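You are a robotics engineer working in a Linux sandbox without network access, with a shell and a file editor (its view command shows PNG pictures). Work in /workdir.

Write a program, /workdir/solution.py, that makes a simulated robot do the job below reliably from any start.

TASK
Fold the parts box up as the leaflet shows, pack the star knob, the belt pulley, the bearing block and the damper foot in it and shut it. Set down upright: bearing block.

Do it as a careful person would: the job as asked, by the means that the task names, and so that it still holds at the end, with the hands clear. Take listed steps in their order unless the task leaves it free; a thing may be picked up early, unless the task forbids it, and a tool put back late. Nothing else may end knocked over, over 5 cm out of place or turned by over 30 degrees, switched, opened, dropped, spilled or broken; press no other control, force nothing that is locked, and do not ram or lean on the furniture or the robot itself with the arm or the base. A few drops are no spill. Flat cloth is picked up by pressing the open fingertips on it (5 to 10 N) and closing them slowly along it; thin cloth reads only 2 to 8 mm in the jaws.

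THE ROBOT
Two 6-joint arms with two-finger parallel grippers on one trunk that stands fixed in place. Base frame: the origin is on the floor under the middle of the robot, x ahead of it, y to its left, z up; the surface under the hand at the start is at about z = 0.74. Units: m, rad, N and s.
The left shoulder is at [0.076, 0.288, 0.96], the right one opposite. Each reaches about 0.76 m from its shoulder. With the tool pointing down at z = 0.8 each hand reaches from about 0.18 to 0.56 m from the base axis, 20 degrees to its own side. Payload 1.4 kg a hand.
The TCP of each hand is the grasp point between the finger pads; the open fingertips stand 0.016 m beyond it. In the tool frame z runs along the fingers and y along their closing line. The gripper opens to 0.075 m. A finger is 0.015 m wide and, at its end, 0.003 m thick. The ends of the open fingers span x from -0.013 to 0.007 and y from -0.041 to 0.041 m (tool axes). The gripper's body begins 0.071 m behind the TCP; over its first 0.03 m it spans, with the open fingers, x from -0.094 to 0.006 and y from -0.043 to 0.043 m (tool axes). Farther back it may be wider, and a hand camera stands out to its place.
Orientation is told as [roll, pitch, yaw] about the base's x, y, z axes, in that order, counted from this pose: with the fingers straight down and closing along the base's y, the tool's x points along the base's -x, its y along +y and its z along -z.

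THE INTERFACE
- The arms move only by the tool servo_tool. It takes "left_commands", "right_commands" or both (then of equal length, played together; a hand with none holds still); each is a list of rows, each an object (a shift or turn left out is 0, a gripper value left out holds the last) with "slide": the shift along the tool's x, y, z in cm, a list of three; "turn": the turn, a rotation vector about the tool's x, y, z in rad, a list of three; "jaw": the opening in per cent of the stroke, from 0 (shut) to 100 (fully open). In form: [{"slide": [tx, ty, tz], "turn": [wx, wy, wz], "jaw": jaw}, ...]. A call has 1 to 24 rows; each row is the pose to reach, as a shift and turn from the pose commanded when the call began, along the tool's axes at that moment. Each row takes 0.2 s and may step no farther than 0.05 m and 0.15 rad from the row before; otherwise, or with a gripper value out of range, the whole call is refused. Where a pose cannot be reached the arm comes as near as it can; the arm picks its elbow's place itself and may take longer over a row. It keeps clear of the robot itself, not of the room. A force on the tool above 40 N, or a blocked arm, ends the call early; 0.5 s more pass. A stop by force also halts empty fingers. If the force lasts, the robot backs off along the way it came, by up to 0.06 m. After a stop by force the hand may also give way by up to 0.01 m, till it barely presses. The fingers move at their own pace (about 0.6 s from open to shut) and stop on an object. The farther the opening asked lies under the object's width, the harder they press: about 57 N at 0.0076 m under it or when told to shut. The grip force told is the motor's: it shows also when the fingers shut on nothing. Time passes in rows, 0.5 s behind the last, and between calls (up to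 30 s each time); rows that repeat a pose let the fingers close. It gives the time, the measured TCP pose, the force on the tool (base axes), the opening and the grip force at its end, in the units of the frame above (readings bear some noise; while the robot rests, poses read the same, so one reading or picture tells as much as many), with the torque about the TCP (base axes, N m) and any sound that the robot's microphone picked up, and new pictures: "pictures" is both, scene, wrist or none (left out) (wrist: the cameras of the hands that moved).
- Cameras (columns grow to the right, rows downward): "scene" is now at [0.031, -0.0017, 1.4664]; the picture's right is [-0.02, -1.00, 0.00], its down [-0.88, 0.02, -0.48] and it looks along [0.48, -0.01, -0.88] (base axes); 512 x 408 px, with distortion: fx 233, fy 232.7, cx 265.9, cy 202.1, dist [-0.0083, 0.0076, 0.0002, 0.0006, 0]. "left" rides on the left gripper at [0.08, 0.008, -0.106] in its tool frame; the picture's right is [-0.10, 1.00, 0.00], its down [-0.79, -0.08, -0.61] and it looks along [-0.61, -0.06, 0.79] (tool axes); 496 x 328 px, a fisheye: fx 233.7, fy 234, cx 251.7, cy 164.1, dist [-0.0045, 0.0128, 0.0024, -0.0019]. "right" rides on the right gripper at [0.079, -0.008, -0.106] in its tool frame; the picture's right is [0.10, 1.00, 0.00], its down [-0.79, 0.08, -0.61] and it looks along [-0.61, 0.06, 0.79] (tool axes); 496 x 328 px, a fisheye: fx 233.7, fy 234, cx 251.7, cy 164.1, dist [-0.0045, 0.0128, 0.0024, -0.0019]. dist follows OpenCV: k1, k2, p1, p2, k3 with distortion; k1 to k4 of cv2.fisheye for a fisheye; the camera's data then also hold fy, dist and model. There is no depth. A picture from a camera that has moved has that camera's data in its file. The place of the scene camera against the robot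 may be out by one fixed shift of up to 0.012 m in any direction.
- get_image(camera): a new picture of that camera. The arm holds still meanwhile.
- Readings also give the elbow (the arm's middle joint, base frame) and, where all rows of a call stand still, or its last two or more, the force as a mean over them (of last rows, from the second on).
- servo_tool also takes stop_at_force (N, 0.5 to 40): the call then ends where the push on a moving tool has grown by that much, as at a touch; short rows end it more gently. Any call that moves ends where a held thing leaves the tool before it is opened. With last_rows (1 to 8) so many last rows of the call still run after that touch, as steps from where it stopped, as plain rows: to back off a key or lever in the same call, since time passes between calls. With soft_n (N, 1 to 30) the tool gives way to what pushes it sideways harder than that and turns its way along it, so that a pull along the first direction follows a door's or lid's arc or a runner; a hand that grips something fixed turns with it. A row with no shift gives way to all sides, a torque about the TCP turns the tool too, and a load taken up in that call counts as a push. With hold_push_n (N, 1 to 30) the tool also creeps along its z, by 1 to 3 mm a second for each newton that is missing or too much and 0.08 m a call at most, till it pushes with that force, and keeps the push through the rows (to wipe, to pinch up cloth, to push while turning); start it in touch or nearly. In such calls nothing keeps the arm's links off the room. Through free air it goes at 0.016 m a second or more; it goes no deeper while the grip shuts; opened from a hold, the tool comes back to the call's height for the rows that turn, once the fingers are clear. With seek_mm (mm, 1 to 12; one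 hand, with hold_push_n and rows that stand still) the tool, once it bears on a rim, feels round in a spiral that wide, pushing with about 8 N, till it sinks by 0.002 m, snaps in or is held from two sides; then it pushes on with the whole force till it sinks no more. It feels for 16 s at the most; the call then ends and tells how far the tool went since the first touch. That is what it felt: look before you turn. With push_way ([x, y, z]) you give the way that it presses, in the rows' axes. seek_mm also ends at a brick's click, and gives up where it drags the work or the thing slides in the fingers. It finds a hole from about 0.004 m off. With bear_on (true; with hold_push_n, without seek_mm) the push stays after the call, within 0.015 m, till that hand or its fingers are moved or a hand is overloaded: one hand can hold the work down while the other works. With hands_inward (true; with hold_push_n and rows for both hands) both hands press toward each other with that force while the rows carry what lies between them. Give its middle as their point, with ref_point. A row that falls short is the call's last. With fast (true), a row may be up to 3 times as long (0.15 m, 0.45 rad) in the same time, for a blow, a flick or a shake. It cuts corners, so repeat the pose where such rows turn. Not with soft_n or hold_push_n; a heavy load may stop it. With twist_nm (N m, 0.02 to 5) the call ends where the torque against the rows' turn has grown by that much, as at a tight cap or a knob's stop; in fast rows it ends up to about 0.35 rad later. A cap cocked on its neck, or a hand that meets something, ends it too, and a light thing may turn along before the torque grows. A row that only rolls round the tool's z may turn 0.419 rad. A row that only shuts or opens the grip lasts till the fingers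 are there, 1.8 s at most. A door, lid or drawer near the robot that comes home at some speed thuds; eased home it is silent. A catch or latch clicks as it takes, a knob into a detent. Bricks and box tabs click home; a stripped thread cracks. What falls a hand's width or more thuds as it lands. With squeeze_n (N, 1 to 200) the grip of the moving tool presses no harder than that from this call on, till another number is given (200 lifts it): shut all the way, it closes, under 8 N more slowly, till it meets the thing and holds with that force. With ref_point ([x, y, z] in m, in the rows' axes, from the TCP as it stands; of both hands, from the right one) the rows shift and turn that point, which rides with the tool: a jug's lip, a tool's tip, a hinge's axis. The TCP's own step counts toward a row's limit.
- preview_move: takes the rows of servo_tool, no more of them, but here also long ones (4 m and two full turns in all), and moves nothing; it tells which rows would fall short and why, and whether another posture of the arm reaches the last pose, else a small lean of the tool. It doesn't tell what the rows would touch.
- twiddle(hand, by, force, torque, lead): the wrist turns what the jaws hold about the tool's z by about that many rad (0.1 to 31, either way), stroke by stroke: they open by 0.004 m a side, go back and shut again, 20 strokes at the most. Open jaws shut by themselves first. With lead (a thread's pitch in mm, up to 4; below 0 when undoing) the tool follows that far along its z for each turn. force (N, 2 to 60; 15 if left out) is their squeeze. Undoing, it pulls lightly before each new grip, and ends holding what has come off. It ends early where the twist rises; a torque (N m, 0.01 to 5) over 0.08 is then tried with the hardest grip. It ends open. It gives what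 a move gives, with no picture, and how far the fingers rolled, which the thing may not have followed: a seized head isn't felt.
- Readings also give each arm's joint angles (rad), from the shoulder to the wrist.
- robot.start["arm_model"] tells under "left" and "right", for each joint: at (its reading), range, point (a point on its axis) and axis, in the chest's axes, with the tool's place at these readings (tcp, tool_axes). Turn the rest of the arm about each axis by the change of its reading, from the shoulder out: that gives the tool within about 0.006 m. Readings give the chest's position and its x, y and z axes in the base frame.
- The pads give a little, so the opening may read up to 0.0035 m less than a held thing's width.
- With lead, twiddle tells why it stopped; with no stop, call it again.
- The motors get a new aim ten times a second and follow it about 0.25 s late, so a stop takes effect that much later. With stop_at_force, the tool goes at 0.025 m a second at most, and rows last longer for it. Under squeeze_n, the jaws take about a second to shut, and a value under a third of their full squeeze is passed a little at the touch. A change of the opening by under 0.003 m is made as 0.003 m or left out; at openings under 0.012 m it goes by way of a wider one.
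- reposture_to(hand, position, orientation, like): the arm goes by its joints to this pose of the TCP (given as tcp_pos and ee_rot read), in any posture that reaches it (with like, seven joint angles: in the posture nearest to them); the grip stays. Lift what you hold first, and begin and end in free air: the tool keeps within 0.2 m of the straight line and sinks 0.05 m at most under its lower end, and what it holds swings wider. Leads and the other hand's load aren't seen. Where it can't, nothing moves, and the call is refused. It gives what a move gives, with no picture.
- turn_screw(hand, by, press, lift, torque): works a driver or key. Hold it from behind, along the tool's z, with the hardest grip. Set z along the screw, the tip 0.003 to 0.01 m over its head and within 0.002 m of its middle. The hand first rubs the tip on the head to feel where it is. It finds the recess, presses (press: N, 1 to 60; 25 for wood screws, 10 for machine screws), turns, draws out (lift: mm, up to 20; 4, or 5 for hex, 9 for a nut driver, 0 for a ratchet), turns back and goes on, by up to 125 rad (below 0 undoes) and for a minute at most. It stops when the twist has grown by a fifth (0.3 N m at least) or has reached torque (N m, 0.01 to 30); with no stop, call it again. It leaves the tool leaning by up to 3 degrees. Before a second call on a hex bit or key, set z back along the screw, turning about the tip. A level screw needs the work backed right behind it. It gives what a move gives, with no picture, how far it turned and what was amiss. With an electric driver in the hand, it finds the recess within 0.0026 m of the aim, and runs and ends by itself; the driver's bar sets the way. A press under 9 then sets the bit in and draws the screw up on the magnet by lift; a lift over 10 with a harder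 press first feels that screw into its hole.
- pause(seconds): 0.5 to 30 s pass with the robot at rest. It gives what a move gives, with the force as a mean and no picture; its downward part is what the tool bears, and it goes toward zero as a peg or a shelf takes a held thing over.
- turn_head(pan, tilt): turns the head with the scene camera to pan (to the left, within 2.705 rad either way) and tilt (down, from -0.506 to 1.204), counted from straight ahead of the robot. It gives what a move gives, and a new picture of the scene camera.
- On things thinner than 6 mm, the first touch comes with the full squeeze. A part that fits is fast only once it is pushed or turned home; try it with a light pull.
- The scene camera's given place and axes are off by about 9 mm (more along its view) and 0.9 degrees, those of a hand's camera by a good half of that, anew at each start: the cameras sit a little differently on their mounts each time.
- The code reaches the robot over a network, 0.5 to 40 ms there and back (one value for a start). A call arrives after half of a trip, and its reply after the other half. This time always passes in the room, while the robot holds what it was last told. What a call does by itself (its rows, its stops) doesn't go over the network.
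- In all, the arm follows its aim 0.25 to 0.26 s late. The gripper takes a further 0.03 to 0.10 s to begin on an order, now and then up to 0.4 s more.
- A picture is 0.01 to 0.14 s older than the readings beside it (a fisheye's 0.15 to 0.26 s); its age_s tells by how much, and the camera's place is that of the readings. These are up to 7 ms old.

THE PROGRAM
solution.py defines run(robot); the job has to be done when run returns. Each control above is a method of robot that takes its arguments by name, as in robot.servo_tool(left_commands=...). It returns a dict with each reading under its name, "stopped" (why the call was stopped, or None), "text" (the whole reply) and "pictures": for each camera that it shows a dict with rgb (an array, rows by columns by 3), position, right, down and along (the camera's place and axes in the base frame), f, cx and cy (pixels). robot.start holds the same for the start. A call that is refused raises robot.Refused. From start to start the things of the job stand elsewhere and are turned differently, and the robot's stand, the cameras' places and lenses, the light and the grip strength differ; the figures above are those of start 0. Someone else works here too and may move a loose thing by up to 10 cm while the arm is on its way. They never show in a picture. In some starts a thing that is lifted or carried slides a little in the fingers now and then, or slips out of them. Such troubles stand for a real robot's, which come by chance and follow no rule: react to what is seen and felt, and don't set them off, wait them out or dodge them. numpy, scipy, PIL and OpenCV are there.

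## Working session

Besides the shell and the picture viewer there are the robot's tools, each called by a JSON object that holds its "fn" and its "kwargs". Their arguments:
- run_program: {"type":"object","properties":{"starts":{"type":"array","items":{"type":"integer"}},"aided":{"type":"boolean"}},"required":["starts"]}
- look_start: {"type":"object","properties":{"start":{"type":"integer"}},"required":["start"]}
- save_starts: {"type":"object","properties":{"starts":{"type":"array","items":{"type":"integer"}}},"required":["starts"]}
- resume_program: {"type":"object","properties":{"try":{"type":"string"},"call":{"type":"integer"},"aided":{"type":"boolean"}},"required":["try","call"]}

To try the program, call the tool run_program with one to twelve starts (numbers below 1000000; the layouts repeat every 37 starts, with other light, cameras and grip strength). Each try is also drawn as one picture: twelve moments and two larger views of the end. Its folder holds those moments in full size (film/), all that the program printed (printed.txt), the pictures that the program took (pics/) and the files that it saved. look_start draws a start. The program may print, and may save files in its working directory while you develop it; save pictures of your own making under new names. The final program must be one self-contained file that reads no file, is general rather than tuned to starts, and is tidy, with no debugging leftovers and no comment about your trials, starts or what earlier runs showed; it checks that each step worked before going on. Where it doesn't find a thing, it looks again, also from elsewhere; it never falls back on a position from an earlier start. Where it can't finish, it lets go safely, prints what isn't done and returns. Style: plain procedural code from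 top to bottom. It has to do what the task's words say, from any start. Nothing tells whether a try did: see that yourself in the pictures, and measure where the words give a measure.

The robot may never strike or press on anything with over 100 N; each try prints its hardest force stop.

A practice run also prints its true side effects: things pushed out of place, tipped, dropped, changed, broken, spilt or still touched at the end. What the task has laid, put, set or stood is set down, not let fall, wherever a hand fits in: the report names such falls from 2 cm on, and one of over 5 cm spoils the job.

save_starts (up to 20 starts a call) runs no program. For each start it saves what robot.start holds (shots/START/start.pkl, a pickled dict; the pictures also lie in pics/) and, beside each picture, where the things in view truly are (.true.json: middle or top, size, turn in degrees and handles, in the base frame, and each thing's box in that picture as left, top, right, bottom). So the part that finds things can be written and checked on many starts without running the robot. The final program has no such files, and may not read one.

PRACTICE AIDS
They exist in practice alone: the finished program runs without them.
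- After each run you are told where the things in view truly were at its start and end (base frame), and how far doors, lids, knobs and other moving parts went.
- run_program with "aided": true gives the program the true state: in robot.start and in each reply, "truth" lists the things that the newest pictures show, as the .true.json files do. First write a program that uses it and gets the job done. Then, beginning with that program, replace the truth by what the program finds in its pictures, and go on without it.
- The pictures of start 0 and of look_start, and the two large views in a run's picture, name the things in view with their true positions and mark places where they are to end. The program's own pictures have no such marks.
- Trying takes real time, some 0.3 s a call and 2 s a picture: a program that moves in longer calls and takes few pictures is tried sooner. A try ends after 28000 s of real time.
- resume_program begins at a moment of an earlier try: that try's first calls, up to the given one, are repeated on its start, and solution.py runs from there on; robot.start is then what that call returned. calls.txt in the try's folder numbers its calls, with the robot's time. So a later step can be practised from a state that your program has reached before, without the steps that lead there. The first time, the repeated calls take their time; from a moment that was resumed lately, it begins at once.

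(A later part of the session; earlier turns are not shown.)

View /workdir/v/a.png

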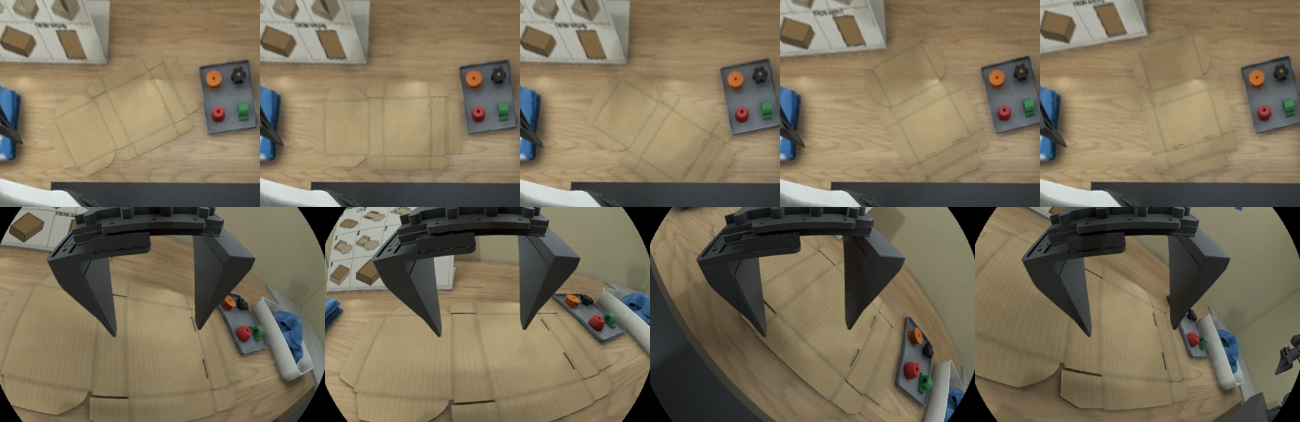

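```bash
cd /workdir; ls; wc -l src/*
```

```text
__pycache__
exp
old
pics
runs
shots
solution.py
src
start0
tools
v
  232 src/10_motion.py
  246 src/20_vision.py
   98 src/30_calib.py
  113 src/40_survey.py
  146 src/50_hands.py
   13 src/55_look.py
  141 src/57_blank.py
  262 src/60_fold.py
  103 src/80_shut.py
   48 src/85_run.py
   24 src/90_dev.py
 1426 total
```

```bash
cd /workdir; cat src/00* src/10_motion.py src/50_hands.py
```

```text
import numpy as np
import cv2
from scipy.ndimage import gaussian_filter1d
from scipy.optimize import least_squares
from scipy.spatial.transform import Rotation as Rot

SIDE = {'left': 1, 'right': -1}
OTHER = {'left': 'right', 'right': 'left'}
SHOULDER = {'left': np.array([60.0, 300, 960]), 'right': np.array([60.0, -300, 960])}
TABLE = 740.0
DOWN = np.diag([-1.0, 1.0, -1.0])
LIMITS = np.array([[-2.583, 3.019], [-1.535, 2.059], [0.035, 3.054], [-1.535, 1.535], [0.035, 3.106], [-2.059, 2.059]])
STIFFNESS = np.array([270.0, 330, 280, 20, 22, 10])
FRICTION = np.radians([0.05, 0.2, 0.12, 0.25, 0.29, 0.29])
NO_LOAD = np.zeros(6)
STAY = (None, None, None, None)
S = {}


class Trouble(Exception):
    """A step could not be brought about."""


class Halted(Trouble):
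    """The robot ended a move early."""


# ---------------------------------------------------------------- geometry

def vec(*a):
    return np.array(a, float)


def norm(v):
    return np.linalg.norm(v, axis=-1)


def unit(v):
    return np.asarray(v, float) / norm(v)[..., None]


def sin(a):
    return np.sin(np.radians(a))


def cos(a):
    return np.cos(np.radians(a))


def wrap(a):
    return (a + 180) % 360 - 180


def rx(a):
    return np.array([[1, 0, 0], [0, cos(a), -sin(a)], [0, sin(a), cos(a)]])


def ry(a):
    return np.array([[cos(a), 0, sin(a)], [0, 1, 0], [-sin(a), 0, cos(a)]])


def rz(a):
    return np.array([[cos(a), -sin(a), 0], [sin(a), cos(a), 0], [0, 0, 1]])


def turn(v):
    return cv2.Rodrigues(np.asarray(v, float))[0]


def turn_of(R):
    return Rot.from_matrix(R).as_rotvec()


# ---------------------------------------------------------------- arms

def pose_for(hand, q):
    """Tool pose for joint angles (rad)."""
    s, d = SIDE[hand], np.degrees(q)
    base, pitch = rz(-s * d[0]), d[1] + d[2] + d[3]
    wrist = vec(20, 0, 0) + ry(d[1]) @ vec(0, 0, 264) + ry(d[1] + d[2]) @ vec(-60, 0, 245) + ry(pitch) @ vec(0, 0, 74)
    R = base @ ry(pitch) @ rx(s * (90 - d[4])) @ rz(-s * d[5])
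    return SHOULDER[hand] + base @ wrist + R @ vec(44, 0, 166.3), R


def joints_for(hand, p, R):
    """Joint angles for a tool pose, and their least distance from a limit (below 0: out of reach)."""
    s = SIDE[hand]
    w = p - R @ vec(44, 0, 166.3) - SHOULDER[hand]
    az = np.arctan2(w[1], w[0])
    L = rz(-np.degrees(az)) @ R
    z = L[:, 2]
    ph = np.arctan2(z[0], z[2]) % (2 * np.pi)
    a, b = np.hypot(w[0], w[1]) - 20 - 74 * np.sin(ph), w[2] - 74 * np.cos(ph)
    l1, l2, d = 264, np.hypot(245, 60), np.hypot(a, b)
    e = np.arccos(np.clip((d * d - l1 * l1 - l2 * l2) / (2 * l1 * l2), -1, 1))
    q2 = np.arctan2(a, b) - np.arctan2(l2 * np.sin(e), l1 + l2 * np.cos(e))
    q3 = e + np.arctan2(60, 245)
    x0 = vec(np.cos(ph), 0, -np.sin(ph))
    q = vec(-s * az, q2, q3, ph - q2 - q3, np.arccos(np.clip(-s * z[1], -1, 1)), s * np.arctan2(L[:, 1] @ x0, L[:, 0] @ x0))
    return q, min((q - LIMITS[:, 0]).min(), (LIMITS[:, 1] - q).min(), (l1 + l2 - d) / 170)


def true_pose(hand, q, cal):
    """Where the tool really is when the motors read q; cal holds joint offsets and a shift of the arm's foot."""
    p, R = pose_for(hand, q + np.radians(cal[:6]))
    return p + cal[6:9], R


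def motor_joints(hand, p, R):
    """What the motors have to read so that the tool really is at p, R, and the least distance from a limit."""
    cal = S['cal'][hand]
    q, room = joints_for(hand, p - cal[6:9], R)
    q = q - np.radians(cal[:6])
    return q, min((q - LIMITS[:, 0]).min(), (LIMITS[:, 1] - q).min(), room + 0.05)


def give(hand, q, load):
    """How far the soft joints yield when the tool exerts a load (force in N, torque about the TCP in N mm)."""
    if not load.any():
        return np.zeros(6)
    p, R = pose_for(hand, q)
    moved = [pose_for(hand, q + step) for step in np.eye(6) * 1e-4]
    return vec(*[np.r_[a - p, (A @ R.T)[[2, 0, 1], [1, 2, 0]]] @ load for a, A in moved]) * 10 / STIFFNESS


def call(name, **args):
    reply = getattr(S['robot'], name)(**args)
    if 'left_tcp_pos' in reply:
        S['read'] = reply
    S['reply'] = reply
    S['heard'] += str(reply.get('heard') or '')
    return reply


def read_pose(hand):
    r = S['read']
    return vec(*r[hand + '_tcp_pos']) * 1000, Rot.from_euler('xyz', r[hand + '_ee_rot']).as_matrix() @ DOWN


def read_joints(hand):
    return joints_for(hand, *read_pose(hand))[0]


def where(hand):
    return true_pose(hand, read_joints(hand), S['cal'][hand])


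def aim(hand):
    return true_pose(hand, S['aim'][hand], S['cal'][hand])


def gap(hand):
    return S['read'][hand + '_finger_gap'] * 1000


def force(hand):
    return vec(*S['read'][hand + '_wrist_force'])


def rest_at(hand, q):
    S['aim'][hand], S['sent'][hand], S['load'][hand], S['trim'][hand] = q, pose_for(hand, q), np.zeros(6), np.zeros(6)


def begin(robot):
    S.clear()
    S.update(robot=robot, reply=robot.start, read=robot.start, views=[], places=[], folds={}, heard='')
    S.update({key: {} for key in ('aim', 'sent', 'load', 'trim', 'lag', 'jaw', 'cal', 'tips')})
    for hand in SIDE:
        rest_at(hand, read_joints(hand))
        S['jaw'][hand], S['cal'][hand], S['tips'][hand], S['lag'][hand] = gap(hand), np.zeros(15), [], np.zeros(6)
    for hand in SIDE:
        anchor(hand)


def anchor(hand):
    """In free air: command the hand's aim outright, so that later shifts count from a known pose."""
    q = S['aim'][hand]
    p, R = pose_for(hand, q)
    call('reposture_to', hand=hand, position=(p / 1000).tolist(), orientation=Rot.from_matrix(R @ DOWN).as_euler('xyz').tolist())
    rest_at(hand, q)


def command(hand, p, R, opening, load):
    """The pose to send so that the tool, in spite of friction and softness, is at p, R and exerts the load."""
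    q = motor_joints(hand, p, R)[0]
    S['lag'][hand] = np.clip(S['lag'][hand] + q - S['aim'][hand], -FRICTION, FRICTION)
    S['aim'][hand], S['jaw'][hand], S['load'][hand] = q, opening, load
    return (*pose_for(hand, q + give(hand, q, load) + S['lag'][hand] + S['trim'][hand]), opening)


def move(left=None, right=None, step=30, **options):
    """Play lists of poses (position, rotation, opening, load; None: unchanged); pose i of both lists is reached together."""
    ways = {h: w for h, w in (('left', left), ('right', right)) if w}
    rows = {h: [] for h in ways}
    last = {h: (*aim(h), S['jaw'][h], S['load'][h]) for h in ways}
    for i in range(max(len(w) for w in ways.values())):
        goal = {h: [old if new is None else new for new, old in zip(w[min(i, len(w) - 1)], last[h])] for h, w in ways.items()}
        n = 1
        for h in ways:
            (p0, R0, _, f0), (p1, R1, _, f1) = last[h], goal[h]
            far, angle, load = norm(p1 - p0), norm(turn_of(R0.T @ R1)), norm(f1[:3] - f0[:3])
            n = max(n, int(np.ceil(max(far / step, (far + 5 * load) / 42, (angle + 0.015 * load) / 0.125) - 1e-3)))
        for h in ways:
            (p0, R0, j0, f0), (p1, R1, j1, f1) = last[h], goal[h]
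            w = turn_of(R0.T @ R1)
            rows[h] += [(p0 + (p1 - p0) * t, R0 @ turn(w * t), j0 + (j1 - j0) * t, f0 + (f1 - f0) * t) for t in np.arange(1, n + 1) / n]
        last = goal
    for first in range(0, len(next(iter(rows.values()))), 24):
        args = dict(options)
        for h in ways:
            p0, R0 = S['sent'][h]
            part = [command(h, *row) for row in rows[h][first:first + 24]]
            args[h + '_commands'] = [{'slide': (R0.T @ (p - p0) / 10).tolist(), 'turn': turn_of(R0.T @ R).tolist(),
                                      'jaw': float(np.clip(j / 0.75, 0, 100))} for p, R, j in part]
            S['sent'][h] = part[-1][:2]
        reply = call('servo_tool', **args)
        halted = [h for h in ways if reply['stopped'] or h + ' hand out of reach' in reply['text']]
        for h in halted:
            rest_at(h, read_joints(h))
        if halted:
            raise Halted(reply['stopped'] or 'a pose was out of reach')


def go(hand, *way, **options):
    move(**{hand: list(way)}, **options)


def settle(*hands, **options):
    """In free air: take out what the joints still lack of their aim."""
    for hand in hands:
        S['trim'][hand] = np.clip(S['trim'][hand] + S['aim'][hand] - read_joints(hand), -0.015, 0.015)
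    move(**{hand: [STAY] for hand in hands}, **options)


# ---------------------------------------------------------------- hands at the box
# A pose is (position, rotation, opening, load). Turns R are told in the box frame, counted from straight down:
# rz(90) has the camera toward the front, rx(+) tilts the hand toward the front and ry(+) toward the right.

HAND = {1: 'right', -1: 'left'}
MIRROR = np.diag([-1.0, 1.0, 1.0])
FINGER = np.array([(6 - u * (13 + h), v * (2.6 + 0.27 * h), 16 - h)
                   for h in np.arange(0, 72, 1.5) for u in np.linspace(0, 1, 8) for v in (0, 1)])
BODY = np.array([(x, y, z) for x in (-97, 10) for y in (-62, 62) for z in (-50, -95)] + [(102, 0, -100), (102, 0, -132), (0, 45, 10), (0, -45, 10)])


def here():
    return box_frame(S['places'][-1])


def sided(s, R):
    """A turn for the right hand (s = 1), or its mirror image for the left one (s = -1)."""
    return R if s > 0 else MIRROR @ R @ MIRROR @ rz(180)


def lean(toward, by, yaw):
    return rz(toward) @ ry(by) @ rz(yaw - toward)


def blend(R0, R1, share):
    return R0 @ turn(turn_of(R0.T @ R1) * np.clip(share, 0, 1))


def corner(R, y=0):
    """The lower corner of a fingertip."""
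    return min(((6, y, 16), (-7, y, 16)), key=lambda at: (R @ DOWN @ at)[2])


def pose(point, R, at=(0, 0, 16), jaw=None, push=(0, 0, 0)):
    """The pose that has the tool's point `at` on a point of the box frame and pushes there."""
    c, B = here()
    R, F = B @ R @ DOWN, B @ vec(*push)
    return c + B @ vec(*point) - R @ vec(*at), R, jaw, np.r_[F, np.cross(R @ vec(*at), F)]


def shifted(p, by, jaw=None):
    """A pose moved along the box's axes, without its load."""
    return p[0] + here()[1] @ vec(*by), p[1], p[2] if jaw is None else jaw, NO_LOAD


def backed(p, by, jaw=None):
    """A pose drawn back along the fingers, without its load."""
    return p[0] - p[1][:, 2] * by, p[1], p[2] if jaw is None else jaw, NO_LOAD


def pitched(p, angle, up=0):
    """A pose carried along when the box is tipped forward about its front crease."""
    c, B = here()
    pivot, W = c + B @ vec(0, -72, 0), B @ rx(angle) @ B.T
    return pivot + W @ (p[0] - pivot) + UP * up, W @ p[1], p[2], p[3]


def spot(name, folds, x, y, z=0):
    R, t = frames(folds)[name]
    return t + R @ vec(x, y, z)


def finger_points(opening, fingers=(-1, 1)):
    return np.vstack([(FINGER + [0, opening / 2, 0]) * [1, s, 1] for s in fingers])


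def against(name, folds, at, R, opening=0, finger=0, push=0, off=0):
    """The pose at which a finger (0: both) just bears on a panel's outer face, with its tip over the point `at` of the blank."""
    Rp, t = frames(folds)[name]
    tip = vec(0, finger * opening / 2, 16)
    points = (finger_points(opening, [finger] if finger else [-1, 1]) - tip) @ (R @ DOWN).T @ Rp + vec(*at, 0)
    outline = np.array(PANELS[name][3], float)[[0, 1, 10, 11] if name == 'inner' else slice(None)]
    way, d = unit(np.roll(outline, -1, 0) - outline), points[:, None, :2] - outline
    depth = points[(way[:, 0] * d[..., 1] - way[:, 1] * d[..., 0] > 0).all(1), 2].max()
    return pose(t + Rp @ vec(*at, -depth - off), R, tip, opening, Rp[:, 2] * push)


def pinch(name, folds, at, heading, flip, opening=0):
    """The pose that has a panel between the pads, the fingers pointing along it in the direction heading of the blank."""
    Rp, t = frames(folds)[name]
    z, y = vec(cos(heading), sin(heading), 0), UP * flip
    return pose(t + Rp @ vec(*at, 1.5), Rp @ np.stack([np.cross(y, z), y, z], 1) @ DOWN, (0, 0, 0), opening)


def two_tips(a, b, push_a, push_b, pitch):
    """The pose with one fingertip on a and the other on b, each pushing, and the camera toward the front."""
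    c, B = here()
    y, opening = unit(b - a), norm(b - a)
    z = unit(np.cross(y, vec(0, cos(pitch), sin(pitch))))
    R = B @ np.stack([np.cross(y, z), y, z], 1)
    load = sum(np.r_[B @ F, np.cross(R @ vec(0, s * opening / 2, 16), B @ F)] for F, s in ((push_a, -1), (push_b, 1)))
    return c + B @ (a + b) / 2 - R[:, 2] * 16, R, opening, load


def on_map(layer, points):
    return sample(layer, (points[..., 1::-1] - [MAP_Y[0, 0], MAP_X[0, 0]]) / CELL, edge=cv2.BORDER_REPLICATE)


def room(hand, poses):
    """How far the arm stays from its limits (rad) and the hand from the robot's plate and the leaflet's stand (dm)."""
    body = np.array([p[0] + BODY @ p[1].T for p in poses])
    plate = norm(body - np.clip(body, [-300, -500, 785], [163, 500, 862])).min()
    stand = on_map(S['stand'], body - (body[..., 2:] - TABLE) * [0.55, 0, 0]).min() if 'stand' in S else 99
    return min(*[motor_joints(hand, *p[:2])[1] for p in poses], plate / 100, stand / 100)


def easiest(hand, choices, poses_for):
    """The first choice that leaves the arm ample room at all its poses, or else the one that leaves the most."""
    return max(choices, key=lambda choice: min(room(hand, poses_for(choice)), 0.25))


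def jaws(squeeze=40, **openings):
    """Open or shut the fingers where the hands stand."""
    try:
        move(**{hand: [(None, None, opening, None)] + [STAY] * 3 for hand, opening in openings.items()}, squeeze_n=squeeze)
    except Halted as stop:
        if 'left the tool' not in str(stop):
            raise


def travel(over=0, **goals):
    """Through free air to the goals: straight, or if need be by way of a height over the table, turning as the joints would."""
    ways = {}
    for hand, (p1, R1, opening, _) in goals.items():
        p0, R0 = aim(hand)
        a, b = [easiest(hand, [vec(*p[:2], max(p[2], TABLE + over)) + unit(SHOULDER[hand] - p) * [k, k, 0] * (p[2] < TABLE + over) for k in (0, 10, 20)],
                        lambda c: [(c, R)]) for p, R in ((p0, R0), (p1, R1))]
        qa, qb = motor_joints(hand, a, R0)[0], motor_joints(hand, b, R1)[0]
        across = []
        for t in (0.2, 0.4, 0.6, 0.8):
            (swung, R), straight = true_pose(hand, qa + (qb - qa) * t, S['cal'][hand]), a + (b - a) * t
            swung[2] = max(swung[2], straight[2])
            across.append(easiest(hand, [(straight + (swung - straight) * k, R, None, NO_LOAD) for k in (0, 0.5, 1)], lambda p: [p]))
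        ways[hand] = [(a, R0, None, NO_LOAD), *across, (b, R1, opening, NO_LOAD), (p1, R1, opening, NO_LOAD)]
    move(**ways, step=40)


def parked(hand):
    return vec(215, 470 * SIDE[hand], 960), rz(20 * SIDE[hand]) @ DOWN, None, NO_LOAD


def aside(hand):
    """Out of the other hand's way, and not far."""
    return vec(330, S['places'][-1][1] * 0.6 + SIDE[hand] * 320, 930), DOWN, None, NO_LOADcat: 'src/00*': No such file or directory
```

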